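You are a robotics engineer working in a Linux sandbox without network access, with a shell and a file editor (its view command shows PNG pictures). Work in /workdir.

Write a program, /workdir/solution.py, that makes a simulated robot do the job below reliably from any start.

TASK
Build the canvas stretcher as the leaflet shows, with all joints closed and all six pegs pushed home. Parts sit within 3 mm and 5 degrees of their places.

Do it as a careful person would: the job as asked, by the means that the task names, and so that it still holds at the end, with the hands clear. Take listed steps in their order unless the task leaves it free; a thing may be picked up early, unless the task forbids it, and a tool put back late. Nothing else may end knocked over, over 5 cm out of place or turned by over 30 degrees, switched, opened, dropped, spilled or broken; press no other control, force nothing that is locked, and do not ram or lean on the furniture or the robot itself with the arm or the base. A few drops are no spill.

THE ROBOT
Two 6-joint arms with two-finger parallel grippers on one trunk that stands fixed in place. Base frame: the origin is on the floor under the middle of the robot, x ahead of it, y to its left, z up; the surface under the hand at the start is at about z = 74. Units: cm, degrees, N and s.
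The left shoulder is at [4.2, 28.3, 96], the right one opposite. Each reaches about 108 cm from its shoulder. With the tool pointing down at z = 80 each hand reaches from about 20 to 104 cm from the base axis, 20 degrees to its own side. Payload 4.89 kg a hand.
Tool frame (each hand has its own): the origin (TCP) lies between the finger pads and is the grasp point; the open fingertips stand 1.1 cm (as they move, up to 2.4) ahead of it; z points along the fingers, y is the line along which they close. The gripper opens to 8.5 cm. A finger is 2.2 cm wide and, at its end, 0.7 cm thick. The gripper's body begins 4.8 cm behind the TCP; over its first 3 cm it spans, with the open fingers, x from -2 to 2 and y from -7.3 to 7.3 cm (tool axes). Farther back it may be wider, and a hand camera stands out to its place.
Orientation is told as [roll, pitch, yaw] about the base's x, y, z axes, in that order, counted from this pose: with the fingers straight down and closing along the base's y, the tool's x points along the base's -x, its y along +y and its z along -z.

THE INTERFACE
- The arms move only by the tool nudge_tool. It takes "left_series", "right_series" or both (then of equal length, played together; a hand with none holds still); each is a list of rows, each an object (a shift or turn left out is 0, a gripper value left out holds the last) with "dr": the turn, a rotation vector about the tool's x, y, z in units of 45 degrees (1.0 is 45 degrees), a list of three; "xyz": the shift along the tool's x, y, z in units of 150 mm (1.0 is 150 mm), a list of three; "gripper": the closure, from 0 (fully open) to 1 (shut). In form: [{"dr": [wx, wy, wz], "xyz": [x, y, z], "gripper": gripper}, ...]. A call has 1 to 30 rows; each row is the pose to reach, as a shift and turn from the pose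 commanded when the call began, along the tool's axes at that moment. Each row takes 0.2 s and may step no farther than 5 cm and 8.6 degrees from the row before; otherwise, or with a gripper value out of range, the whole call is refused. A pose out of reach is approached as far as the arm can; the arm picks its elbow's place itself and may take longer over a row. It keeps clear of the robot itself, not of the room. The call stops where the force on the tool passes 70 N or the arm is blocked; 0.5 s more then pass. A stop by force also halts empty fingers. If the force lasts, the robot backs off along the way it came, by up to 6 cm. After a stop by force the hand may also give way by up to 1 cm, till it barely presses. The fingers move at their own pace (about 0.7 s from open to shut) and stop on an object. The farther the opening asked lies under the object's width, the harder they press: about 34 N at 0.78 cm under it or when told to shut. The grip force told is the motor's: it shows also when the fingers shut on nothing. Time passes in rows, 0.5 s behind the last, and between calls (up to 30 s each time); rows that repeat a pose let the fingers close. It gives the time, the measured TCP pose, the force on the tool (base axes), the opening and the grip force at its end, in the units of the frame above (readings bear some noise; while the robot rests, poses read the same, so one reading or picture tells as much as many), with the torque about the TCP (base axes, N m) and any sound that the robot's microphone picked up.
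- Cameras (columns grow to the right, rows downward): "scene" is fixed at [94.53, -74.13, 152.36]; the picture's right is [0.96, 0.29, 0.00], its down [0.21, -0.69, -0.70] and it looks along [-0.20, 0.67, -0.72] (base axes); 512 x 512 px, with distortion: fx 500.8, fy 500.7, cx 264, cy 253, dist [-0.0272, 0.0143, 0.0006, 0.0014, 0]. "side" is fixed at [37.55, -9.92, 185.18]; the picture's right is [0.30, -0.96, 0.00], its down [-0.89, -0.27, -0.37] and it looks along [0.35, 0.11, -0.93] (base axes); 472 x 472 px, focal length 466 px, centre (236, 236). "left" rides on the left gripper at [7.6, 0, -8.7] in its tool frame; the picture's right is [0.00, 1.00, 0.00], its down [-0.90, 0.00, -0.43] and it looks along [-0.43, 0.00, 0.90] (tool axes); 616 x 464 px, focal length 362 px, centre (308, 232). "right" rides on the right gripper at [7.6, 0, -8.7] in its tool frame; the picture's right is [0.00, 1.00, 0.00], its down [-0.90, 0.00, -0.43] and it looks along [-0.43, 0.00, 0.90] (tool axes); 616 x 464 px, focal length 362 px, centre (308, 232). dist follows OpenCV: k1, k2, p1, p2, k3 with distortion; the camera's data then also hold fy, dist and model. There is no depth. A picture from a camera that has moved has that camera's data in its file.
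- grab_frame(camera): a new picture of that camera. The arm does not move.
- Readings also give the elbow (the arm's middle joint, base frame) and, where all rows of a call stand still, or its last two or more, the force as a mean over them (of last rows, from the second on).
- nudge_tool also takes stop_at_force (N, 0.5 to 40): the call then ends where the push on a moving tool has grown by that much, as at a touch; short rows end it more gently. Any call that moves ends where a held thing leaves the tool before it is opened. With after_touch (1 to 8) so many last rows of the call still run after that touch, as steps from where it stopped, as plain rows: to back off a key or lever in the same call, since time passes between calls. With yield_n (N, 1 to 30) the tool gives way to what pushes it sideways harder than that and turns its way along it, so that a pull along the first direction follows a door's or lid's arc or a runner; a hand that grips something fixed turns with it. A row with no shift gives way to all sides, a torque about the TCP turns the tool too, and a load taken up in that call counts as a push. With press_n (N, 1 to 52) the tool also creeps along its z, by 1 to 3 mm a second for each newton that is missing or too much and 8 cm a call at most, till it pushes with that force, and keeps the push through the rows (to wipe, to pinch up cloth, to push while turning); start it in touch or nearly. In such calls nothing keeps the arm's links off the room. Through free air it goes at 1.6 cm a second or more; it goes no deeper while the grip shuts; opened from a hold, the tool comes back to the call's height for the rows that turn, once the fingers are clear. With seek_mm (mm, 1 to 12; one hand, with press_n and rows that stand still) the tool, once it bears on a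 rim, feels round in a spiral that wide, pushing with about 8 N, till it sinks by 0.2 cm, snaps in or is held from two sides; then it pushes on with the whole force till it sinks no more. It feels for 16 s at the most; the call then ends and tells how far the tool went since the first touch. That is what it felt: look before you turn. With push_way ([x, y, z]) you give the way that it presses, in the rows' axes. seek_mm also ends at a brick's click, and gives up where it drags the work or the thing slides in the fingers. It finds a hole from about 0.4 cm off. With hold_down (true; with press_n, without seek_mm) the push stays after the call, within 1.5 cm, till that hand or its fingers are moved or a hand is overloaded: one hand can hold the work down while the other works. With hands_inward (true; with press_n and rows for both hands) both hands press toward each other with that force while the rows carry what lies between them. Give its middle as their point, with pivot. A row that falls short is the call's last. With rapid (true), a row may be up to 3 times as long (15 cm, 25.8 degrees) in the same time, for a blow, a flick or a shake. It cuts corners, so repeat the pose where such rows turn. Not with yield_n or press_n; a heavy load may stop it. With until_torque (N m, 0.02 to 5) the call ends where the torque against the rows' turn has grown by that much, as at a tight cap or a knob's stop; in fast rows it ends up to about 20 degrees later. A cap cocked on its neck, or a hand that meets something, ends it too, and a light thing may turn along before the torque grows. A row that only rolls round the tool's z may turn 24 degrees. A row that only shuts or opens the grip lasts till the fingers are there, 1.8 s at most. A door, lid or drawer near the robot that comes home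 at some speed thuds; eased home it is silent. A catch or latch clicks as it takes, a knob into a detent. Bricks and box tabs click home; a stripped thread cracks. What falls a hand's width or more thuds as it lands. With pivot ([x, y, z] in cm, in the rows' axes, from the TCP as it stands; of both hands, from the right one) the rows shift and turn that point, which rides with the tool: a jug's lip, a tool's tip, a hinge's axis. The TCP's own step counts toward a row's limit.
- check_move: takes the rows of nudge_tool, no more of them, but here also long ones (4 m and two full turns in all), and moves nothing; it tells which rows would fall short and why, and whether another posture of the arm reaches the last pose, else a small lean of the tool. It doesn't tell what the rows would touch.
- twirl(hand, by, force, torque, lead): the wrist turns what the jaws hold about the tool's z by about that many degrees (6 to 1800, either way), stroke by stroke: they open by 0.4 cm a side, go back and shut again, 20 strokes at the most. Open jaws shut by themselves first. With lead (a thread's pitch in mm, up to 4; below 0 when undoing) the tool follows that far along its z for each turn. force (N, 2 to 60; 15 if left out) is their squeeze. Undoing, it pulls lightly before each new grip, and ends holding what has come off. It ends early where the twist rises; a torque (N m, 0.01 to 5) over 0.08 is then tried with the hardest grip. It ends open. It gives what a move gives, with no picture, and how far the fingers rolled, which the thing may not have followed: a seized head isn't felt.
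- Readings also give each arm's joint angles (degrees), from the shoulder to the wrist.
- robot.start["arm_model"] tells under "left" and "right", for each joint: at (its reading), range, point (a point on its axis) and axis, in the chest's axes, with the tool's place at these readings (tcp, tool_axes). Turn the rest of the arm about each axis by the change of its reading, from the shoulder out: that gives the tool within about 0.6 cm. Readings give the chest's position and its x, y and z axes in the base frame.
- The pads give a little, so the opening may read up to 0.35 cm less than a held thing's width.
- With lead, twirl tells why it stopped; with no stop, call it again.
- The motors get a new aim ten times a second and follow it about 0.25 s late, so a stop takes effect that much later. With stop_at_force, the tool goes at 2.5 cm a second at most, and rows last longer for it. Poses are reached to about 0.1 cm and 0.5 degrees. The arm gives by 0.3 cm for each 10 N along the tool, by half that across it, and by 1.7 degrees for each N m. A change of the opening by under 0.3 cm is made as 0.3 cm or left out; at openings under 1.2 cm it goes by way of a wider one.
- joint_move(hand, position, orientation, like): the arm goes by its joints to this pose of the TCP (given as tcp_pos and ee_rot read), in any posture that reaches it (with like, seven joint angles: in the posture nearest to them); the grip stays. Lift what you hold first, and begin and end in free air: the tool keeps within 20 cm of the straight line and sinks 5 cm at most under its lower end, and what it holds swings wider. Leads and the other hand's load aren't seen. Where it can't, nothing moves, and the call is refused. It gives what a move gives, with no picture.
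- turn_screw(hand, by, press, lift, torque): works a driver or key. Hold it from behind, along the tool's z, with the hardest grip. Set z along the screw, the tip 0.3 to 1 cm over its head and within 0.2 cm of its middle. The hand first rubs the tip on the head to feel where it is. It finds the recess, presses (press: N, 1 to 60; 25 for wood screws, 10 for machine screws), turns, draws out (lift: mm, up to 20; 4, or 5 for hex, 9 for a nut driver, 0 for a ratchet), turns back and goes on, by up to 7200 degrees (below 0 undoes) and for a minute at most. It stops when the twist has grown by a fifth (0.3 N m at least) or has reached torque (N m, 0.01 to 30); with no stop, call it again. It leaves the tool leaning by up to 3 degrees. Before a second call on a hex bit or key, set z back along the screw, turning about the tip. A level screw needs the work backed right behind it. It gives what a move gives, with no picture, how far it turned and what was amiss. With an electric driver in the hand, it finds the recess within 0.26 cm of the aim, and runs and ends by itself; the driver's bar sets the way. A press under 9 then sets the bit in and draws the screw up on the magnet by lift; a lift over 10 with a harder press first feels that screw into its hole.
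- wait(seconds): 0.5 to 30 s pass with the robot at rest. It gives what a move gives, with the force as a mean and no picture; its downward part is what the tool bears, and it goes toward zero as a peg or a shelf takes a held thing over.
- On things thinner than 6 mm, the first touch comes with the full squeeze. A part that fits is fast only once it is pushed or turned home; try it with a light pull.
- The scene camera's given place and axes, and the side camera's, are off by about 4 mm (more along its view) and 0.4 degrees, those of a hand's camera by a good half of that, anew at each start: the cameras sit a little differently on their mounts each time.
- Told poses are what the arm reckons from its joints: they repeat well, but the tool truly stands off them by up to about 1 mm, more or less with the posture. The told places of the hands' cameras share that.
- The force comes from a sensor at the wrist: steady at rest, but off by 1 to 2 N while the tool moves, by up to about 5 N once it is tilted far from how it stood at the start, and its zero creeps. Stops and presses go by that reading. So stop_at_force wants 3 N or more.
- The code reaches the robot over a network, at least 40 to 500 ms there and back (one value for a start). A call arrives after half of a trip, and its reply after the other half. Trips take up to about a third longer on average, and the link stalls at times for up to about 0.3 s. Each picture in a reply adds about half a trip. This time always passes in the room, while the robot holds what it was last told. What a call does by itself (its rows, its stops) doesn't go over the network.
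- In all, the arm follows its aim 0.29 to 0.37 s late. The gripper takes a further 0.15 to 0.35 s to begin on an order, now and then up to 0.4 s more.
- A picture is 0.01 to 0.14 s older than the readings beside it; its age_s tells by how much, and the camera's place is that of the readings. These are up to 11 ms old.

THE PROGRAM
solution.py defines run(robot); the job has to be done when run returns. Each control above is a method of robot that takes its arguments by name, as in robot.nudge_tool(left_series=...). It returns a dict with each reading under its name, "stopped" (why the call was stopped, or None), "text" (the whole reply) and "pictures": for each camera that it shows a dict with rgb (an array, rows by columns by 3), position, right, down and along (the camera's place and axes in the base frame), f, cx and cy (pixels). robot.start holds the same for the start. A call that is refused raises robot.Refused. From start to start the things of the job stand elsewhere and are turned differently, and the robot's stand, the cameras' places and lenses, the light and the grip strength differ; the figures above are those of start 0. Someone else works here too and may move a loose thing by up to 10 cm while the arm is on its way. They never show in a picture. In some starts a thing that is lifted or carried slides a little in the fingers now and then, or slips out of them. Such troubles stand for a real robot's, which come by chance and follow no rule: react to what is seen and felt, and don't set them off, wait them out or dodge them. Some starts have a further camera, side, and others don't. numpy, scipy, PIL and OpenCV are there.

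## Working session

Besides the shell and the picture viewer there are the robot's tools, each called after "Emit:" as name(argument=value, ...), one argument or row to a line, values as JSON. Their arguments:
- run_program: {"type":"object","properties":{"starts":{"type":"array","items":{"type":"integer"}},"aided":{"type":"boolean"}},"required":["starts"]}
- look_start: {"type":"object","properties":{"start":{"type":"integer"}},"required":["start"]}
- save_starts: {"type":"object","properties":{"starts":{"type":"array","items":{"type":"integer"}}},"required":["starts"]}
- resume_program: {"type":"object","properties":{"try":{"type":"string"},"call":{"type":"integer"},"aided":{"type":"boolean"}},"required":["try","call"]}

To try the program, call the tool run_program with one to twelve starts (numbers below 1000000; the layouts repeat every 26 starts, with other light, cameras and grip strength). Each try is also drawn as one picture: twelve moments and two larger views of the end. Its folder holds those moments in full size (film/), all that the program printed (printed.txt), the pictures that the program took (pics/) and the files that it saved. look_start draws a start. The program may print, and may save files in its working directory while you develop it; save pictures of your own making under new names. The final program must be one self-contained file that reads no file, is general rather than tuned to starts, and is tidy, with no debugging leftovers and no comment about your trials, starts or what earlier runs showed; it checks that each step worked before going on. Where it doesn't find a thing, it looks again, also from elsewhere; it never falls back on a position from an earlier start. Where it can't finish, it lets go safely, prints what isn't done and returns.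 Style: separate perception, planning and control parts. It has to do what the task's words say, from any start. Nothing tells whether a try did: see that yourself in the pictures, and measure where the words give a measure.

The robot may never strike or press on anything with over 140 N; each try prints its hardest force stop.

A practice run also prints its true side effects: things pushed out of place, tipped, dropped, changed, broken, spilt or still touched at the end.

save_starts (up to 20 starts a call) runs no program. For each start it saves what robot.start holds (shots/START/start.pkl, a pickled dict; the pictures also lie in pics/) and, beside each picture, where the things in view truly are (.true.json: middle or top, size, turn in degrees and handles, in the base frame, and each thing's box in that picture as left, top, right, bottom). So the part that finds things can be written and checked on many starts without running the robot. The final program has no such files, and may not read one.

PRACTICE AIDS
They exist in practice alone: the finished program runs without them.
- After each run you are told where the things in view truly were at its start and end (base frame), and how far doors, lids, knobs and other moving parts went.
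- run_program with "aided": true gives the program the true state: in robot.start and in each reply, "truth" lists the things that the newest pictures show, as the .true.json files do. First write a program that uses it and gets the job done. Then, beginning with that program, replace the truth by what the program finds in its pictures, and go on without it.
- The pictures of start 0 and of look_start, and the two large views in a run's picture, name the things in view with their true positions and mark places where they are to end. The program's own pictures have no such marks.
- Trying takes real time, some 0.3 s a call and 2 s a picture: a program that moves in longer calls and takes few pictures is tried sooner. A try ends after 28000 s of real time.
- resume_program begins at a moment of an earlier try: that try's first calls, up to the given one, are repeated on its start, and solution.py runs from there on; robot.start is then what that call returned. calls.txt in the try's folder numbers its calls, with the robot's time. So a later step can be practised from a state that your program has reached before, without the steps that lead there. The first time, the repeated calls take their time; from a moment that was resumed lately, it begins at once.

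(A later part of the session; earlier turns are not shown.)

```bash
cd /workdir && wc -l src/*.py && cat src/00_head.py src/10_geometry.py src/20_view.py
```

```text
   15 src/00_head.py
  198 src/10_geometry.py
  312 src/20_view.py
  242 src/25_search.py
  142 src/30_scene.py
   62 src/40_kinematics.py
  286 src/50_planner.py
  108 src/60_arm.py
  269 src/70_worker.py
  380 src/80_job.py
 2014 total
"""Builds the canvas stretcher: two long bars, three short bars, six pegs.

Lengths are in cm, angles in degrees, forces in N. A pose is a 4 x 4 matrix in the base frame.
"""
import contextlib
import functools
import itertools
from collections import namedtuple

import cv2
import numpy as np
from scipy import ndimage
from scipy.spatial import ConvexHull
from scipy.spatial.transform import Rotation


# ======================================================================================
# Geometry and the sizes of things
# ======================================================================================

UP = np.array([0.0, 0.0, 1.0])
TOOL_DOWN = np.diag([-1.0, 1.0, -1.0])

TABLE_Z = 74.0
BOARD_LENGTH, BOARD_WIDTH, BOARD_THICK = 88.0, 32.0, 0.9
BAR_WIDTH, BAR_THICK = 3.4, 1.8
BOARD_Z = TABLE_Z + BOARD_THICK
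BAR_Z, RACK_Z, RACK_OFFSET = BOARD_Z + BAR_THICK / 2, BOARD_Z + 1.7, 37.0
MORTISE_PITCH = 13.3
SHOULDER, TENON_HOLE, TENON_TIP = 8.7, 10.4, 11.75
PEG_LENGTH, PEG_HEAD, PEG_RADIUS, SHANK_RADIUS = 2.8, 1.2, 0.7, 0.39


def unit(v):
    v = np.asarray(v, float)
    return v / np.maximum(np.linalg.norm(v, axis=-1, keepdims=True), 1e-12)


def turn(axis, degrees):
    return Rotation.from_rotvec(unit(axis) * np.radians(degrees)).as_matrix()


def make_pose(place=(0, 0, 0), axes=None):
    pose = np.eye(4)
    pose[:3, 3] = place
    if axes is not None:
        pose[:3, :3] = axes
    return pose


def flat_pose(x, y, z, yaw=0.0):
    return make_pose((x, y, z), turn(UP, yaw))


def inverse(pose):
    return make_pose(-pose[:3, :3].T @ pose[:3, 3], pose[:3, :3].T)


def carry(pose, points):
    return np.asarray(points, float) @ pose[:3, :3].T + pose[:3, 3]


def shifted(pose, by):
    """The pose moved by a vector given in the base frame."""
    return make_pose(by) @ pose


def from_twist(twist):
    return make_pose(twist[:3], Rotation.from_rotvec(twist[3:], degrees=True).as_matrix())


def to_twist(pose):
    return np.r_[pose[:3, 3], Rotation.from_matrix(pose[:3, :3]).as_rotvec(degrees=True)]


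def difference(a, b):
    """Distance and angle between two poses."""
    twist = to_twist(inverse(a) @ b)
    return np.linalg.norm(twist[:3]), np.linalg.norm(twist[3:])


def heading(v):
    return np.degrees(np.arctan2(v[1], v[0]))


def level(yaw):
    return np.array([np.cos(np.radians(yaw)), np.sin(np.radians(yaw)), 0.0])


def wrap(degrees, period=360.0):
    return (degrees + period / 2) % period - period / 2


def slope(v):
    """Angle between a unit vector and straight up."""
    return np.degrees(np.arccos(np.clip(v[2], -1, 1)))


def circle(radius, height, count):
    angle = (np.arange(count) + 0.5) * 2 * np.pi / count
    return np.c_[radius * np.cos(angle), radius * np.sin(angle), np.full(count, height)]


class Shape:
    """A rigid body made of boxes (centre, half sizes), with round holes (x, y, z, radius)."""

    def __init__(self, name, boxes, holes=(), spacing=0.5):
        self.name = name
        self.boxes = [(np.array(c, float), np.array(h, float)) for c, h in boxes]
        self.holes = np.array(holes, float).reshape(-1, 4)
        self.corners = np.array([c + h * s for c, h in self.boxes
                                 for s in itertools.product((-1, 1), repeat=3)])
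        self.edges = self._edge_samples(spacing)

    def _edge_samples(self, spacing):
        """Points on the box edges, each with its direction and its two faces' normals."""
        rows, eye = [], np.eye(3)
        for centre, half in self.boxes:
            for a, b, c in ((0, 1, 2), (1, 2, 0), (2, 0, 1)):
                reach = half[a] - 0.35
                if reach <= 0:
                    continue
                steps = np.linspace(-reach, reach, min(int(2 * reach / spacing) + 1, 60))
                for sb, sc in itertools.product((-1, 1), repeat=2):
                    corner = centre + sb * half[b] * eye[b] + sc * half[c] * eye[c]
                    rows += [(corner + s * eye[a], eye[a], sb * eye[b], sc * eye[c]) for s in steps]
        return np.array(rows)

    def distance(self, local):
        """Signed distance of points given in the shape's own frame."""
        best = np.full(local.shape[:-1], np.inf)
        for centre, half in self.boxes:
            q = np.abs(local - centre) - half
            best = np.minimum(best, np.linalg.norm(np.maximum(q, 0), axis=-1) + np.minimum(q.max(-1), 0))
        return best

    def ray_entry(self, origin, rays):
        """How many ray lengths lie before the shape is met (inf for a miss), in its own frame."""
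        best = np.full(len(rays), np.inf)
        scale = 1 / np.where(np.abs(rays) < 1e-9, 1e-9, rays)
        for centre, half in self.boxes:
            a, b = (centre - half - origin) * scale, (centre + half - origin) * scale
            near, far = np.minimum(a, b).max(1), np.maximum(a, b).min(1)
            best = np.minimum(best, np.where((near < far) & (far > 0), near, np.inf))
        return best


LONG = Shape("long bar", [((0, 0, 0), (15.0, BAR_WIDTH / 2, BAR_THICK / 2))],
             [(k * MORTISE_PITCH, 0, BAR_THICK / 2, 0.41) for k in (-1, 0, 1)])
SHORT = Shape("short bar",
              [((0, 0, 0), (SHOULDER, BAR_WIDTH / 2, BAR_THICK / 2))]
              + [((k * (SHOULDER + TENON_TIP) / 2, 0, 0), ((TENON_TIP - SHOULDER) / 2, 1.2, 0.3)) for k in (-1, 1)],
              [(k * TENON_HOLE, 0, 0.3, 0.42) for k in (-1, 1)])
RACK = Shape("peg rack", [((0, 0, -0.85), (8.0, 4.5, 0.85))],
             [(6.0 * i, 2.5 * j, 0, 0.45) for i in (-1, 0, 1) for j in (-1, 1)])
BOARD = Shape("board", [((0, 0, -BOARD_THICK / 2), (BOARD_WIDTH / 2, BOARD_LENGTH / 2, BOARD_THICK / 2))])
PEG = Shape("peg", [((0, 0, PEG_LENGTH - PEG_HEAD / 2), (PEG_RADIUS, PEG_RADIUS, PEG_HEAD / 2)),
                    ((0, 0, 0.8), (SHANK_RADIUS, SHANK_RADIUS, 0.8))])


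class Thing:
    """A shape at a pose. A bar's x runs along it; a peg's z runs from its tip to its head."""

    def __init__(self, shape, pose):
        self.shape, self.pose = shape, pose

    @property
    def middle(self):
        return carry(self.pose, (0, 0, PEG_LENGTH / 2) if self.shape is PEG else (0, 0, 0))

    @property
    def head(self):
        return carry(self.pose, (0, 0, PEG_LENGTH - PEG_HEAD / 2))

    @property
    def holes(self):
        return carry(self.pose, self.shape.holes[:, :3])

    def distance(self, points):
        return self.shape.distance(carry(inverse(self.pose), points))

    def ray_entry(self, origin, rays):
        return self.shape.ray_entry(carry(inverse(self.pose), origin), rays @ self.pose[:3, :3])


def top_at(point, things):
    """The height of the uppermost surface at a place."""
    origin = np.array([point[0], point[1], TABLE_Z + 20])
    return origin[2] - min([20.0] + [thing.ray_entry(origin, -UP[None])[0] for thing in things])


def peg_pose(head, axis):
    """A peg with the middle of its head at a place and its axis, from tip to head, as given."""
    side = unit(np.cross(UP if abs(axis[2]) < 0.9 else (0, 1, 0), axis))
    return make_pose(head - (PEG_LENGTH - PEG_HEAD / 2) * np.asarray(axis), np.c_[side, np.cross(axis, side), axis])


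def tip_reach(opening):
    """How far the fingertips stand ahead of the TCP."""
    return float(np.interp(opening, (0, 1.3, 2.3, 3.4, 4.7, 5.9, 7.2, 8.5),
                           (2.43, 2.45, 2.41, 2.33, 2.15, 1.92, 1.57, 1.1)))


def finger_boxes(opening):
    """One finger as (x half width, y from, y to, z from, z to): pad, its back, knuckle, links."""
    inner, tip = opening / 2, tip_reach(opening)
    outer = 6.3 + 0.15 * opening
    return [(1.1, inner, inner + 0.75, tip - 3.8, tip),
            (0.8, inner + 0.75, inner + 1.3, tip - 3.8, tip - 0.6),
            (1.9, inner, inner + 1.5, tip - 5.4, tip - 3.7),
            (1.4, inner + 1.3, inner + 3.2, tip - 5.9, tip - 4.3),
            (1.9, 0.6 * inner, (inner + 3.2 + outer) / 2, -7.5, tip - 5.9),
            (1.9, 0.0, outer, -10.0, min(tip - 7.4, -5.0))]


# ======================================================================================
# Perception: pictures, and models fitted to their edges
# ======================================================================================

def white_balance(rgb):
    """Channel gains that make the bright, nearly grey parts of a picture (table, wall) grey."""
    pixels = cv2.blur(rgb.astype(np.float32), (5, 5)).reshape(-1, 3) + 1
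    usable = pixels[pixels.max(1) < 252] if (pixels.max(1) < 252).any() else pixels
    grey = np.median(usable[usable[:, 1] >= np.percentile(usable[:, 1], 65)], axis=0)
    return (grey[1] / grey).astype(np.float32)


def told_camera_pose(picture):
    left, _, right = np.linalg.svd(np.c_[picture["right"], picture["down"], picture["along"]])
    return make_pose(picture["position"], left @ right)


class View:
    """One picture with its camera. A hand camera comes with its Mount, tool pose and opening."""

    def __init__(self, picture, gains, mount=None, tool=None, opening=None):
        self.rgb = picture["rgb"].astype(np.float32) * gains
        self.told = told_camera_pose(picture) if mount is None else tool @ mount.told
        self.mount, self.tool = mount, tool
        self.focal = np.array([picture["f"], picture.get("fy") or picture["f"]], float)
        self.centre = np.array([picture["cx"], picture["cy"]], float) - 0.5
        self.dist = None if picture.get("dist") is None else np.array(picture["dist"], float)
        self.size = np.array(self.rgb.shape[1::-1])
        red, green, blue = np.moveaxis(self.rgb, 2, 0)
        soft = np.log(cv2.GaussianBlur(self.rgb, (0, 0), 0.7) + 4)
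        redness, yellowness = soft[..., 0] - soft[..., 1], soft[..., 1] - soft[..., 2]
        ruddy = redness - 0.5 * np.maximum(yellowness, 0)
        self.channels = {"warm": red - blue, "light": np.ascontiguousarray(green), "ruddy": 100 * ruddy}
        self.wood = (soft[..., 0] > np.log(30)) & (yellowness > 0.17) & (redness > 0.05) & (redness < 0.8 * yellowness)
        self.brown = (soft[..., 0] > np.log(20)) & (ruddy > 0.09) & ~self.wood
        self.open = np.ones(self.rgb.shape[:2], np.uint8)
        if mount is not None:
            self._mask_fingers(opening)

    @property
    def pose(self):
        return self.told if self.mount is None else self.told @ self.mount.correction

    def _mask_fingers(self, opening):
        for half, y0, y1, z0, z1 in finger_boxes(opening):
            for side in (-1, 1):
                corners = np.array(list(itertools.product((-half, half), (side * y0, side * y1), (z0, z1))))
                pixels = np.clip(self.project(carry(self.tool, corners)), -3000, 3000).astype(np.int32)
                cv2.fillConvexPoly(self.open, cv2.convexHull(pixels), 0)
        margin = 7 if self.mount.calibrated else 25
        self.open = cv2.erode(self.open, np.ones((margin, margin), np.uint8))

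    def project(self, points, pose=None):
        pose = self.pose if pose is None else pose
        local = (np.asarray(points, float) - pose[:3, 3]) @ pose[:3, :3]
        flat = local[..., :2] / np.maximum(local[..., 2:], 0.5)
        if self.dist is not None:
            k1, k2, p1, p2, k3 = self.dist
            x, y = np.moveaxis(np.clip(flat, -1.2, 1.2), -1, 0)
            r2 = x * x + y * y
            gain = 1 + r2 * (k1 + r2 * (k2 + r2 * k3))
            flat = np.stack([x * gain + 2 * p1 * x * y + p2 * (r2 + 2 * x * x),
                             y * gain + 2 * p2 * x * y + p1 * (r2 + 2 * y * y)], -1)
        return flat * self.focal + self.centre

    def rays(self, pixels):
        """Directions through pixels, scaled to unit depth."""
        flat = (np.asarray(pixels, float).reshape(-1, 2) - self.centre) / self.focal
        if self.dist is not None:
            flat = cv2.undistortPoints(flat[:, None], np.eye(3), self.dist)[:, 0]
        return np.c_[flat, np.ones(len(flat))] @ self.pose[:3, :3].T

    def on_plane(self, pixels, height):
        rays, origin = self.rays(pixels), self.pose[:3, 3]
        return origin + rays * ((height - origin[2]) / np.minimum(rays[:, 2], -1e-3))[:, None]

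    def depth(self, points):
        return (np.asarray(points, float) - self.pose[:3, 3]) @ self.pose[:3, 2]

    def sample(self, image, pixels, border=cv2.BORDER_REPLICATE):
        pixels = np.asarray(pixels, np.float32)
        grid = pixels if pixels.ndim == 3 else pixels.reshape(-1, 1, 2)
        if grid.size == 0:
            return np.zeros(pixels.shape[:-1], np.float32)
        values = cv2.remap(image.astype(np.float32, copy=False), grid, None, cv2.INTER_LINEAR, borderMode=border)
        return values.reshape(pixels.shape[:-1] + image.shape[2:])

    def shows(self, pixels):
        """Which pixels are inside the picture and not covered by the fingers."""
        index = np.round(np.clip(pixels, -1, self.size)).astype(int)
        inside = np.all((index >= 1) & (index < self.size - 1), axis=-1)
        index = np.clip(index, 0, self.size - 1)
        return inside & (self.open[index[..., 1], index[..., 0]] > 0)

    def unhidden(self, points, things):
        """Which points are in sight, with none of the things in front of them."""
        origin = self.pose[:3, 3]
        seen = self.shows(self.project(points)) & (self.depth(points) > 2)
        limit = 1 - 0.1 / np.linalg.norm(points - origin, axis=1)
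        for thing in things:
            seen &= thing.ray_entry(origin, points - origin) > limit
        return seen


class Mount:
    """Where a hand camera sits: as the robot tells it, and the measured correction to that."""

    def __init__(self, told):
        self.told = told
        self.correction = np.eye(4)
        self.calibrated = False


def image_normals(view, points, tangents, outwards):
    """Pixels of edge points and the unit normals there that point off the body."""
    pixels = view.project(points)
    along = unit(view.project(points + 0.05 * tangents) - pixels)
    normals = np.c_[along[:, 1], -along[:, 0]]
    sign = np.sum(normals * (view.project(points + 0.05 * outwards) - pixels), axis=1)
    return pixels, normals * np.where(sign < 0, -1, 1)[:, None]


def box_outline(view, thing, others, sharp=False):
    """A bar's outline where no wood lies beside it, or the rim of the rack's top.

    `sharp` leaves out the shaded lower edges and the bevelled tips of tenons.
    """
    points, tangents, first, second = np.moveaxis(thing.shape.edges, 1, 0)
    axes, origin = thing.pose[:3, :3], view.pose[:3, 3]
    sight = unit(carry(inverse(thing.pose), origin) - points)
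    a, b = np.sum(sight * first, 1), np.sum(sight * second, 1)
    keep = (points[:, 2] > -1e-6) if thing.shape is RACK else (a > 0) != (b > 0)
    if sharp and thing.shape is not RACK:
        keep &= (np.maximum(first @ axes[2], second @ axes[2]) > 0.5) & (np.abs(tangents @ axes[2]) < 0.7)
        keep &= (np.abs(points[:, 0]) < TENON_TIP - 0.3) | (thing.shape is LONG)
    outwards = np.where((a > 0)[:, None], first * np.abs(b)[:, None] + second * a[:, None],
                        second * np.abs(a)[:, None] + first * b[:, None])
    if thing.shape is RACK:
        outwards = (first + second) * (1, 1, 0)
    points, world = points[keep], carry(thing.pose, points[keep])
    pixels, normals = image_normals(view, world, tangents[keep] @ axes.T, unit(outwards[keep]) @ axes.T)
    keep = view.unhidden(world, [thing] + others)
    if thing.shape is not RACK:
        for offset in (1.5, 4.0):
            rays = view.rays(pixels + offset * normals)
            for other in [thing] + [o for o in others if o.shape is not RACK]:
                keep &= np.isinf(other.ray_entry(origin, rays))
    return points[keep], pixels[keep], normals[keep]


def hole_outline(view, thing, others):
    """The rims of a thing's holes, with normals that point into the hole."""
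    ring = circle(1.0, 0.0, 12)
    points = np.concatenate([hole[:3] + hole[3] * ring for hole in thing.shape.holes])
    radial = np.tile(ring, (len(thing.shape.holes), 1)) @ thing.pose[:3, :3].T
    world = carry(thing.pose, points)
    pixels, normals = image_normals(view, world, np.cross(thing.pose[:3, 2], radial), -radial)
    keep = view.unhidden(world, [thing] + others)
    return points[keep], pixels[keep], normals[keep]


PEG_HEAD_RINGS = np.r_[circle(0.5, PEG_LENGTH, 48), circle(PEG_RADIUS, PEG_LENGTH - 0.15, 48),
                       circle(PEG_RADIUS, PEG_LENGTH - PEG_HEAD, 48)]
PEG_SHANK_RINGS = np.r_[circle(SHANK_RADIUS, PEG_LENGTH - PEG_HEAD, 48), circle(SHANK_RADIUS, 0.3, 48),
                        circle(0.24, 0.0, 48)]


def peg_hulls(view, pose):
    """The convex outlines of head and shank, each as (model points, pixels), counterclockwise."""
    hulls = []
    for rings in (PEG_HEAD_RINGS, PEG_SHANK_RINGS):
        pixels = view.project(carry(pose, rings))
        order = ConvexHull(pixels, qhull_options="QJ").vertices
        hulls.append((rings[order], pixels[order]))
    return hulls


def peg_outline(view, thing, others):
    """A peg's outline: those of head and shank, less what lies within the other."""
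    hulls, rows = peg_hulls(view, thing.pose), []
    for (model, pixels), (_, neighbour) in zip(hulls, hulls[::-1]):
        model, pixels = np.r_[model, model[:1]], np.r_[pixels, pixels[:1]]
        arc = np.r_[0, np.cumsum(np.linalg.norm(np.diff(pixels, axis=0), axis=1))]
        at = (np.arange(28) + 0.5) * arc[-1] / 28
        index = np.clip(np.searchsorted(arc, at) - 1, 0, len(arc) - 2)
        share = ((at - arc[index]) / np.maximum(arc[index + 1] - arc[index], 1e-9))[:, None]
        points = model[index] * (1 - share) + model[index + 1] * share
        along = unit(pixels[index + 1] - pixels[index])
        normals = np.c_[along[:, 1], -along[:, 0]]
        at = view.project(carry(thing.pose, points))
        clear = np.array([cv2.pointPolygonTest(neighbour.astype(np.float32), tuple(p), True) < -1.0
                          for p in at + 1.5 * normals])
        clear &= view.unhidden(carry(thing.pose, points), others)
        rows.append((points[clear], at[clear], normals[clear]))
    return tuple(np.concatenate(column) for column in zip(*rows))


def find_edges(view, channel, pixels, normals, radius, least):
    """Along each normal, the place where the channel falls most steeply, and whether it is clear."""
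    steps = np.arange(-np.ceil(radius) - 2, np.ceil(radius) + 2.01, 0.5)
    lines = pixels[:, None] + steps[None, :, None] * normals[:, None]
    side = normals[:, None, ::-1] * (0.8, -0.8)
    profile = sum(view.sample(view.channels[channel], lines + k * side) for k in (-1, 0, 1)) / 3
    fall = -2 * ndimage.gaussian_filter1d(profile, 1.6, axis=1, order=1, mode="nearest")
    usable = view.shows(lines) & (np.abs(steps) <= radius)
    peaks = usable & (fall >= np.roll(fall, 1, 1)) & (fall > np.roll(fall, -1, 1)) & (fall > least)
    best = np.argmax(np.where(peaks, fall * (1 - 0.5 * (steps / radius) ** 2), -1), axis=1)
    best = np.clip(best, 1, len(steps) - 2)
    rows = np.arange(len(pixels))
    before, at, after = (fall[rows, best + k] for k in (-1, 0, 1))
    offset = steps[best] + 0.25 * (before - after) / np.minimum(before - 2 * at + after, -1e-6)
    found = pixels + np.clip(offset, -radius - 1, radius + 1)[:, None] * normals
    return found, peaks[rows, best] & view.shows(found + 2 * normals) & view.shows(found - 2 * normals)


def match_edges(view, thing, others, reach):
    """Pairs model edge points with picture edges within `reach` cm.

    Returns model points, normals, matched pixels, weights, and how many points were tried.
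    """
    scale = view.focal[0] / max(view.depth(thing.middle), 8.0)
    radius = float(np.clip(reach * scale, 1.5, 40))
    if thing.shape is PEG:
        sets = [(peg_outline(view, thing, others), "ruddy", radius, 1.5, 1.0)]
    else:
        channel = "light" if thing.shape is RACK else "warm"
        sets = [(box_outline(view, thing, others, reach <= 0.4), channel, radius, 4.0, 0.5 if thing.shape is RACK else 1.0)]
        if reach <= 0.4 and scale > 6:
            sets.append((hole_outline(view, thing, others), "light", min(radius, 0.3 * scale), 6.0, 1.5))
    rows, tried = [(np.zeros((0, 3)), np.zeros((0, 2)), np.zeros((0, 2)), np.zeros(0))], 0
    for (points, pixels, normals), channel, within, least, weight in sets:
        if len(points):
            found, good = find_edges(view, channel, pixels, normals, within, least)
            rows.append((points[good], normals[good], found[good], np.full(good.sum(), weight)))
            tried += len(points)
    return (*(np.concatenate(column) for column in zip(*rows)), tried)


def robust_solve(residuals, weights, values, spread, floor, rounds=4):
    """Gauss-Newton with Cauchy weights and a zero-mean prior of the given spread on the values."""
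    values = values.copy()
    for _ in range(rounds):
        base = residuals(values)
        slopes = np.stack([(residuals(values + 1e-3 * e) - base) / 1e-3 for e in np.eye(len(values))], 1)
        scale = max(1.5 * np.median(np.abs(base)), floor)
        weight = weights / (1 + (base / (1.5 * scale)) ** 2) / (3 * scale) ** 2
        normal = slopes.T @ (weight[:, None] * slopes) + np.diag(1 / spread ** 2)
        values -= np.linalg.solve(normal, slopes.T @ (weight * base) + values / spread ** 2)
    return values


ON_LEVEL = np.array([3.0, 3.0, 0.003, 0.01, 0.01, 20.0])
ANY_POSE = np.array([3.0, 3.0, 1.0, 15.0, 5.0, 20.0])
COARSE, FINE = (1.5, 0.8, 0.4, 0.2, 0.1), (0.4, 0.2, 0.1)


def fit_thing(thing, views, others=(), spread=ON_LEVEL, reaches=FINE):
    """Fits a thing's pose to its edges in the views.

    `spread` tells how freely it may shift along and turn about its own axes. Returns the fitted
    Thing, the share of its visible edge points that lie on picture edges, and their number.
    """
    start, twist = thing.pose, np.zeros(6)
    others = [o for o in others if o is not thing]
    hits = tried = 0
    for reach in reaches:
        current = Thing(thing.shape, start @ from_twist(twist))
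        matches = [(view, match_edges(view, current, others, reach)) for view in views]
        tried = sum(match[4] for _, match in matches)
        weights = np.concatenate([match[3] for _, match in matches])
        if len(weights) < 6:
            return current, 0.0, 0

        def residuals(values):
            pose = start @ from_twist(values)
            return np.concatenate([np.sum((view.project(carry(pose, points)) - found) * normals, axis=1)
                                   for view, (points, normals, found, _, _) in matches])

        twist = robust_solve(residuals, weights, twist, np.asarray(spread, float), 0.25)
        hits = int(np.sum(np.abs(residuals(twist)) < 1.0))
    return Thing(thing.shape, start @ from_twist(twist)), hits / max(tried, 1), hits


def calibrate_mount(mount, views, target, others):
    """Finds a hand camera's true place from views of one still thing under different wrist turns.

    Returns the refitted thing and the middle view's share of edge points that fit.
    """
    start, values = target.pose, np.zeros(12)
    spread = np.r_[[0.2] * 3, [0.3] * 3, (2.0, 2.0, 0.05, 0.05, 0.05, 10.0) if target.shape is RACK else ANY_POSE]
    others = [o for o in others if o is not target]
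    shares = [0.0]
    for reach in (1.2, 0.8, 0.6, 0.4, 0.2, 0.1, 0.1):
        mount.correction = from_twist(values[:6])
        target = Thing(target.shape, start @ from_twist(values[6:]))
        matches = [(view, match_edges(view, target, others, reach)) for view in views]
        matches = [(view, match) for view, match in matches if match[4] >= 20]
        if len(matches) < 3 or sum(len(match[3]) for _, match in matches) < 60:
            return target, 0.0

        def errors(v):
            correction, pose = from_twist(v[:6]), start @ from_twist(v[6:])
            return [np.sum((view.project(carry(pose, points), view.told @ correction) - found) * normals, axis=1)
                    for view, (points, normals, found, _, _) in matches]

        weights = np.concatenate([match[3] for _, match in matches])
        values = robust_solve(lambda v: np.concatenate(errors(v)), weights, values, spread, 0.3)
        shares = [np.sum(np.abs(e) < 1.5) / match[4] for e, (_, match) in zip(errors(values), matches)]
    mount.correction = from_twist(values[:6])
    return Thing(target.shape, start @ from_twist(values[6:])), float(np.median(shares))
```

```bash
cd /workdir && cat src/25_search.py src/30_scene.py
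```

```text
# ======================================================================================
# Perception: searching the pictures for rack, bars and pegs
# ======================================================================================

class Plan:
    """A level grid of cells, for maps made from pictures."""

    def __init__(self, frame, x_range, y_range, cell):
        self.frame, self.cell = frame, cell
        x, y = np.meshgrid(np.arange(*x_range, cell), np.arange(*y_range, cell))
        self.points = carry(frame, np.stack([x, y, np.zeros_like(x)], -1))

    def draw(self, view, image, height):
        """The image as it lies on a level plane, and which cells the view shows."""
        points = self.points * (1, 1, 0) + height * UP
        pixels = view.project(points)
        return view.sample(image, pixels), view.shows(pixels) & (view.depth(points) > 5)

    def stencil(self, radius, yaw):
        """The cells round a middle one, in the axes of a thing turned by yaw against the grid."""
        steps = np.arange(-int(radius / self.cell), int(radius / self.cell) + 1) * self.cell
        x, y = np.meshgrid(steps, steps)
        return np.stack([x, y, np.zeros_like(x)], -1) @ turn(UP, yaw)

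    def pose_at(self, index, height, yaw):
        x, y, _ = self.points.reshape(-1, 3)[index]
        return flat_pose(x, y, height, heading(self.frame[:3, 0]) + yaw)


def correlate(image, kernel):
    return cv2.filter2D(image.astype(np.float32), -1, kernel.astype(np.float32), borderType=cv2.BORDER_CONSTANT)


def find_rack(view):
    """The best match in a view for a light plate with six holes on a dark ground, and its score."""
    plan = Plan(np.eye(4), (0, 115), (-105, 105), 0.45)
    light, shown = plan.draw(view, np.log(view.channels["light"] + 8), RACK_Z)
    best = (-1.0, None)
    for yaw in range(0, 180, 6):
        x, y, _ = np.moveaxis(plan.stencil(11.5, yaw), -1, 0)
        outside = np.maximum(np.abs(x) - 8.0, np.abs(y) - 4.5)
        to_hole = np.min([np.hypot(x - hole[0], y - hole[1]) for hole in RACK.holes], axis=0)
        plate, holes = (outside < -0.4) & (to_hole > 1.0), to_hole < 0.45
        ground = (outside > 0.9) & (outside < 2.2)
        mean = correlate(light, plate / plate.sum())
        spread = np.sqrt(np.maximum(correlate(light ** 2, plate / plate.sum()) - mean ** 2, 0))
        score = np.minimum(mean - correlate(light, ground / ground.sum()),
                           1.5 * (mean - correlate(light, holes / holes.sum()))) - 2 * spread
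        score[correlate(shown, plate / plate.sum()) < 0.97] = -1
        index = int(np.argmax(score))
        if score.flat[index] > best[0]:
            best = (float(score.flat[index]), Thing(RACK, plan.pose_at(index, RACK_Z, yaw)))
    return best


def toward_board(rack, view):
    """The rack's pose with its y pointing along the dark board."""
    def darkness(pose):
        pixels = view.project(carry(pose, [(x, y, -1.7) for x in range(-12, 13, 2) for y in range(9, 20)]))
        shown = view.shows(pixels)
        return -np.median(view.sample(view.channels["light"], pixels[shown])) if shown.any() else -255.0
    return max((rack.pose, rack.pose @ flat_pose(0, 0, 0, 180)), key=darkness)


def vote(plan, views, masks, height, blind=None):
    """For each cell, the share of the views showing it whose mask is set there, and their number."""
    total, count = np.zeros(plan.points.shape[:2]), np.zeros(plan.points.shape[:2])
    for i, (view, mask) in enumerate(zip(views, masks)):
        values, shown = plan.draw(view, mask, height)
        if blind is not None:
            shown &= plan.draw(view, blind[i], height)[0] < 0.5
        total += values * shown
        count += shown
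    return total / np.maximum(count, 1), count


def dark_spots(view):
    """How much darker each pixel is than the wood round it."""
    light = np.log(view.channels["light"] + 8)
    return np.clip(cv2.morphologyEx(light, cv2.MORPH_BLACKHAT, np.ones((13, 13), np.uint8)), 0, 0.7)


def find_bars(views, board):
    """Rough places of the two long and three short bars, each with a score near 1 for a clear find."""
    plan = Plan(board.pose, (-36, 36), (-64, 64), 0.3)
    top = BOARD_Z + BAR_THICK - 0.2
    share, count = vote(plan, views, [v.wood for v in views], top, [v.brown for v in views])
    wood = np.where(count > 0, np.clip(4 * share - 2.6, -1, 1), 0)
    dark, _ = vote(plan, views, [dark_spots(v) for v in views], top)
    allowed = board.distance(plan.points) < 9.0
    bars = []
    for shape, number in ((LONG, 2), (SHORT, 3)):
        kernels = []
        for yaw in range(0, 180, 3):
            cells = plan.stencil(16.5, yaw)
            away = shape.distance(cells)
            inside, border = away < -0.1, (away > 0.3) & (away < 1.1)
            holes = np.min([np.linalg.norm(cells[..., :2] - h[:2], axis=-1) for h in shape.holes], axis=0) < 0.4
            kernels.append((yaw, inside / inside.sum(), border / border.sum(), holes / holes.sum()))
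        for _ in range(number):
            best = (-np.inf, None)
            for yaw, inside, border, holes in kernels:
                score = (correlate(wood, inside) - 0.5 * correlate(wood > 0, border)
                         + 0.4 * correlate(dark * (wood != 0), holes))
                index = int(np.argmax(np.where(allowed, score, -np.inf)))
                if score.flat[index] > best[0]:
                    best = (float(score.flat[index]), Thing(shape, plan.pose_at(index, BAR_Z, yaw)))
            bars.append(best)
            wood[best[1].distance(plan.points * (1, 1, 0) + BAR_Z * UP) < 0.25] = 0
    return bars


def laid_flat(bar, height):
    return Thing(bar.shape, flat_pose(*bar.middle[:2], height, heading(bar.pose[:3, 0])))


def fit_bar(bar, views, others, reaches):
    """Fits a bar as lying flat on the board, unless the pictures show it raised, sunk or tilted."""
    flat = fit_thing(laid_flat(bar, BAR_Z), views, others, ON_LEVEL, reaches)
    if flat[1] > 0.9:
        return flat
    starts = [bar.pose] + [laid_flat(bar, BAR_Z - 0.3).pose @ make_pose(axes=turn((1, 0, 0), roll)) for roll in (-20, 20)]
    free = max((fit_thing(Thing(bar.shape, start), views, others, ANY_POSE, reaches) for start in starts),
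               key=lambda fit: fit[1])
    twist = to_twist(inverse(laid_flat(free[0], BAR_Z).pose) @ free[0].pose)
    askew = abs(twist[2]) > 0.3 or abs(twist[3]) > 8 or abs(twist[4]) > 1.5
    return free if askew and free[1] > flat[1] + 0.1 else flat


PEG_SLICES = [PEG_HEAD_RINGS[::4], np.r_[circle(SHANK_RADIUS, 1.6, 8), circle(SHANK_RADIUS, 0.9, 8)],
              np.r_[circle(SHANK_RADIUS, 0.9, 8), circle(SHANK_RADIUS, 0.3, 8), circle(0.24, 0.0, 8)]]


class Patch:
    """The part of a view round one peg-coloured spot."""

    def __init__(self, view, point, solids, pegs):
        self.view = view
        half = int(3.4 * view.focal[0] / view.depth(point))
        self.corner = np.round(view.project(point)).astype(int) - half
        pixels = np.stack(np.meshgrid(*[np.arange(2 * half + 1)] * 2), -1) + self.corner
        self.usable = view.shows(pixels)
        self.behind = np.full(self.usable.shape, np.inf)
        for thing in solids:
            if thing.distance(point) < 6:
                entry = thing.ray_entry(view.pose[:3, 3], view.rays(pixels))
                self.behind = np.minimum(self.behind, entry.reshape(self.usable.shape))
        for peg in pegs:
            if np.linalg.norm(peg.middle - point) < 9:
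                self.usable &= ~ndimage.binary_dilation(self.render(peg.pose), iterations=2)
        labels, _ = ndimage.label((view.sample(view.brown, pixels) > 0.5) & self.usable)
        near = labels[np.linalg.norm(pixels - self.corner - half, axis=-1) < 0.25 * half]
        self.spot = np.isin(labels, near[near > 0])

    def render(self, pose):
        picture = np.zeros(self.usable.shape, bool)
        for rings in PEG_SLICES:
            points, layer = carry(pose, rings), np.zeros(self.usable.shape, np.uint8)
            pixels = np.clip(16 * (self.view.project(points) - self.corner), -1e5, 1e5).astype(np.int32)
            cv2.fillConvexPoly(layer, cv2.convexHull(pixels), 1, shift=4)
            picture |= (layer > 0) & (self.behind > self.view.depth(points.mean(0)) - 0.35)
        return picture & self.usable

    def compare(self, pose):
        """The overlap of a peg at this pose with the spot, and the level shift that centres it."""
        picture = self.render(pose)
        if not picture.any():
            return 0.0, np.zeros(3)
        middles = [np.argwhere(mask).mean(0)[::-1] + self.corner for mask in (self.spot, picture)]
        seen, drawn = self.view.on_plane(middles, carry(pose, (0, 0, 2.0))[2])
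        return (picture & self.spot).sum() / (picture | self.spot).sum(), seen - drawn


def peg_guesses(point, solids):
    """The ways a peg may rest near a place: on its tip, on its head, on its side, or in a hole."""
    floors = {round(top_at(point + 0.9 * level(yaw), solids), 1) for yaw in range(0, 360, 60)}
    for floor in floors:
        place = point * (1, 1, 0) + floor * UP
        yield peg_pose(place + (PEG_LENGTH - PEG_HEAD / 2) * UP, UP)
        yield peg_pose(place + PEG_HEAD / 2 * UP, -UP)
        for yaw in range(0, 360, 20):
            yield peg_pose(place + PEG_RADIUS * UP + 0.4 * level(yaw), level(yaw))
    for hole in (hole for thing in solids if thing.shape in (RACK, LONG) for hole in thing.holes):
        if np.linalg.norm((hole - point)[:2]) < 1.2:
            for proud in (0.0, 0.5, 1.0):
                yield peg_pose(hole + (proud + PEG_HEAD / 2) * UP, UP)


def match_peg(point, views, solids, pegs):
    """The resting peg that best matches the peg-coloured spot at a point, and its overlap."""
    views = [v for v in views if v.unhidden(point[None], solids)[0]]
    patches = [Patch(v, point, solids, pegs) for v in sorted(views, key=lambda v: v.depth(point))[:4]]
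    patches = [patch for patch in patches if patch.spot.sum() > 12]
    best = (0.0, None)
    for pose in peg_guesses(point, solids) if patches else ():
        for _ in range(2):
            pose = shifted(pose, np.median([patch.compare(pose)[1] for patch in patches], axis=0))
        overlap = float(np.mean([patch.compare(pose)[0] for patch in patches]))
        if overlap > best[0]:
            best = (overlap, Thing(PEG, pose))
    return best


def fit_peg(peg, views, others):
    """Fits a peg as it was guessed to rest, unless two or more pictures show it leaning."""
    lying = abs(peg.pose[2, 2]) < 0.5
    spread = (2.0, 0.003, 2.0, 0.01, 20.0, 0.01) if lying else (2.0, 2.0, 0.003, 0.01, 0.01, 0.01)
    resting = fit_thing(peg, views, others, spread, (0.3, 0.15, 0.1))
    if len(views) < 2 or resting[1] > 0.85:
        return resting
    free = fit_thing(resting[0], views, others, (1.0, 1.0, 1.0, 20.0, 20.0, 0.01), (0.4, 0.3, 0.15, 0.1))
    return free if free[1] > resting[1] + 0.1 else resting


def fit_held_peg(peg, view):
    """Fits a peg between the finger pads, where it can only have shifted and turned along them."""
    axis, closing = peg.pose[:3, 2], view.tool[:3, 1]
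    side = unit(np.cross(closing, axis))
    start = Thing(PEG, make_pose(peg.pose[:3, 3], np.c_[side, np.cross(axis, side), axis]))
    return fit_thing(start, [view], (), (0.3, 0.05, 0.05, 0.3, 3.0, 0.01), (0.4, 0.2, 0.1))[0]


def find_pegs(views, board, solids):
    """Up to six pegs, from the places where the views agree on peg colour."""
    plan = Plan(board.pose, (-30, 32), (-64, 60), 0.25)
    seeds = []
    for height in np.arange(TABLE_Z + 0.6, RACK_Z + 2.5, 0.55):
        share, count = vote(plan, views, [v.brown for v in views], height)
        strength = cv2.GaussianBlur(share * count / (count + 0.5), (0, 0), 1.8)
        for row, column in np.argwhere((strength == ndimage.maximum_filter(strength, 7)) & (strength > 0.3)):
            seeds.append((strength[row, column], plan.points[row, column] * (1, 1, 0) + height * UP))
    found, tried = [], []
    for _, seed in sorted(seeds, key=lambda seed: -seed[0]):
        pegs = [peg for _, peg in found]
        if len(tried) < 14 and all(np.linalg.norm((seed - place)[:2]) > 1.2 for place in tried):
            tried.append(seed)
            overlap, peg = match_peg(seed, views, solids, pegs)
            if overlap > 0.45 and all(np.linalg.norm(peg.middle - other.middle) > 1.0 for other in pegs):
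                found.append((overlap, peg))
    return sorted(found, key=lambda pair: -pair[0])[:6]


# ======================================================================================
# Perception: what is known of the scene, and how far the work has come
# ======================================================================================

class Scene:
    """The things as last seen.

    The site is the frame at the middle of the rack's inner face: x runs along that face,
    y along the board. The stretcher is built there, with the rack as its backstop.
    """

    def __init__(self, rack):
        self.rack, self.bars, self.pegs = rack, [], []

    @property
    def site(self):
        return flat_pose(*self.rack.middle[:2], 0, heading(self.rack.pose[:3, 0])) @ flat_pose(0, 4.5, 0)

    @property
    def board(self):
        return Thing(BOARD, self.site @ flat_pose(0, RACK_OFFSET - 4.5, BOARD_Z))

    def on_site(self, points):
        return carry(inverse(self.site), points)

    def solids(self, *without):
        return [t for t in [self.rack] + self.bars if t not in without]

    def things(self, *without):
        return [t for t in [self.rack] + self.bars + self.pegs if t not in without]

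    def peg_in(self, hole):
        """The peg that stands in a hole, if any."""
        for peg in self.pegs:
            tip = peg.pose[:3, 3] - hole
            if np.hypot(tip[0], tip[1]) < 0.6 and -2.2 < tip[2] < -0.2 and slope(peg.pose[:3, 2]) < 15:
                return peg
        return None

    def agrees_with(self, view):
        """Whether the wood and peg colours in a view lie where the known things should be."""
        step = 4
        pixels = np.stack(np.meshgrid(*(np.arange(2, size - 2, step) for size in view.size)), -1)
        origin, rays = view.pose[:3, 3], view.rays(pixels)
        spots = self.on_site(view.on_plane(pixels, BAR_Z)).reshape(*pixels.shape[:2], 3)
        depth = view.depth(view.on_plane(pixels, BAR_Z)).reshape(pixels.shape[:2])
        watched = (view.shows(pixels) & (np.abs(spots[..., 0]) < 19) & (np.abs(spots[..., 1] - 32) < 50)
                   & (depth < 45))
        if not watched.any():
            return True
        area = (step * depth / view.focal[0]) ** 2
        slack = int(np.ceil(0.5 / np.sqrt(np.median(area[watched]))))
        things = self.things()
        entries = np.array([thing.ray_entry(origin, rays) for thing in things]).reshape(-1, *depth.shape)
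        front = np.where(np.isfinite(entries.min(0)), entries.argmin(0), -1)
        for mask, group, limit in ((view.wood, self.bars, 5.0), (view.brown, self.pegs, 0.6)):
            seen = mask[pixels[..., 1], pixels[..., 0]] & watched
            expected = np.isin(front, [things.index(thing) for thing in group])
            extra = seen & ~ndimage.binary_dilation(expected, np.ones((3, 3)), slack)
            lacking = watched & ~ndimage.binary_dilation(seen, np.ones((3, 3)), slack) & expected
            for wrong, most in ((extra, limit), (lacking, 2 * limit)):
                labels, count = ndimage.label(wrong)
                if count and ndimage.sum(area, labels, range(1, count + 1)).max() > most:
                    return False
        return True


def is_flat(bar):
    return abs(bar.middle[2] - BAR_Z) < 0.1 and slope(bar.pose[:3, 2]) < 2


def facing(bar, direction):
    """A bar's pose, turned end for end if need be so that its x has the sense of a direction."""
    return bar.pose if bar.pose[:3, 0] @ direction >= 0 else bar.pose @ flat_pose(0, 0, 0, 180)


def near_pose(bar, pose, distance, degrees):
    apart, turned = difference(facing(bar, pose[:3, 0]), pose)
    return is_flat(bar) and apart < distance and turned < degrees


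class Progress:
    """Which long bar is the first, which short bars are in it, and where the second one is.

    `frame` is the first long bar's pose with its y toward the short bars. A slot is -1, 0 or 1
    and counts the mortises along that frame's x.
    """

    def __init__(self, scene):
        self.scene = scene
        options = [(bar, bar.pose @ flat_pose(0, 0, 0, yaw)) for bar in scene.bars if bar.shape is LONG for yaw in (0, 180)]
        self.first, self.frame = min(options, key=lambda option: self._rank(*option))
        self.shorts = self._joined(self.first, self.frame)
        self.second = next(bar for bar, _ in options if bar is not self.first)
        self.loose_shorts = [bar for bar in scene.bars if bar.shape is SHORT and bar not in self.shorts.values()]

    def _joined(self, bar, frame):
        joined = {}
        for short in self.scene.bars if is_flat(bar) else ():
            if short.shape is SHORT and is_flat(short):
                pose = inverse(frame) @ facing(short, frame[:3, 1])
                x, y, _ = carry(pose, (-TENON_HOLE, 0, 0))
                slot = int(np.round(x / MORTISE_PITCH))
                if (abs(slot) <= 1 and abs(x - slot * MORTISE_PITCH) < 0.4 and -0.8 < y < 2.5
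                        and abs(heading(pose[:3, 0]) - 90) < 8):
                    joined[slot] = short
        return joined

    def _rank(self, bar, frame):
        pegs = sum(self.scene.peg_in(hole) is not None for hole in bar.holes)
        x, y, _ = self.scene.on_site(bar.middle)
        turned = 1 - frame[:3, 1] @ self.scene.site[:3, 1]
        return -len(self._joined(bar, frame)), pegs == 0, np.hypot(0.3 * x, y) + 4 * turned

    def slot_pose(self, slot, gap=0.0):
        """A short bar in a slot, its x toward the first long bar, its shoulder `gap` short of it."""
        return self.frame @ flat_pose(slot * MORTISE_PITCH, TENON_HOLE + gap, 0, -90)

    def gap(self, slot):
        return carry(inverse(self.frame), self.shorts[slot].middle)[1] - TENON_HOLE

    def tips(self):
        """Where the free tenon tips are, across and along, against their places in a true frame."""
        tips = [carry(inverse(self.frame) @ facing(self.shorts[slot], self.frame[:3, 1]), (TENON_TIP, 0, 0))
                for slot in (-1, 0, 1)]
        return np.array(tips)[:, :2] - [(slot * MORTISE_PITCH, TENON_HOLE + TENON_TIP) for slot in (-1, 0, 1)]

    def second_holes(self):
        """Where the second long bar's holes are, across and along, against a true frame's."""
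        holes = carry(inverse(self.frame) @ facing(self.second, self.frame[:3, 0]), LONG.holes[:, :3])
        return holes[:, :2] - [(slot * MORTISE_PITCH, 2 * TENON_HOLE) for slot in (-1, 0, 1)]

    def second_within(self, across, along):
        off = np.abs(self.second_holes()).max(0)
        return len(self.shorts) == 3 and is_flat(self.second) and off[0] < across and off[1] < along

    def peg_holes(self):
        """The six holes in the leaflet's order, each as (name, bar, place)."""
        return [((side, slot), bar, carry(facing(bar, self.frame[:3, 0]), LONG.holes[slot + 1, :3]))
                for side, bar in (("first", self.first), ("second", self.second)) for slot in (0, -1, 1)]
```

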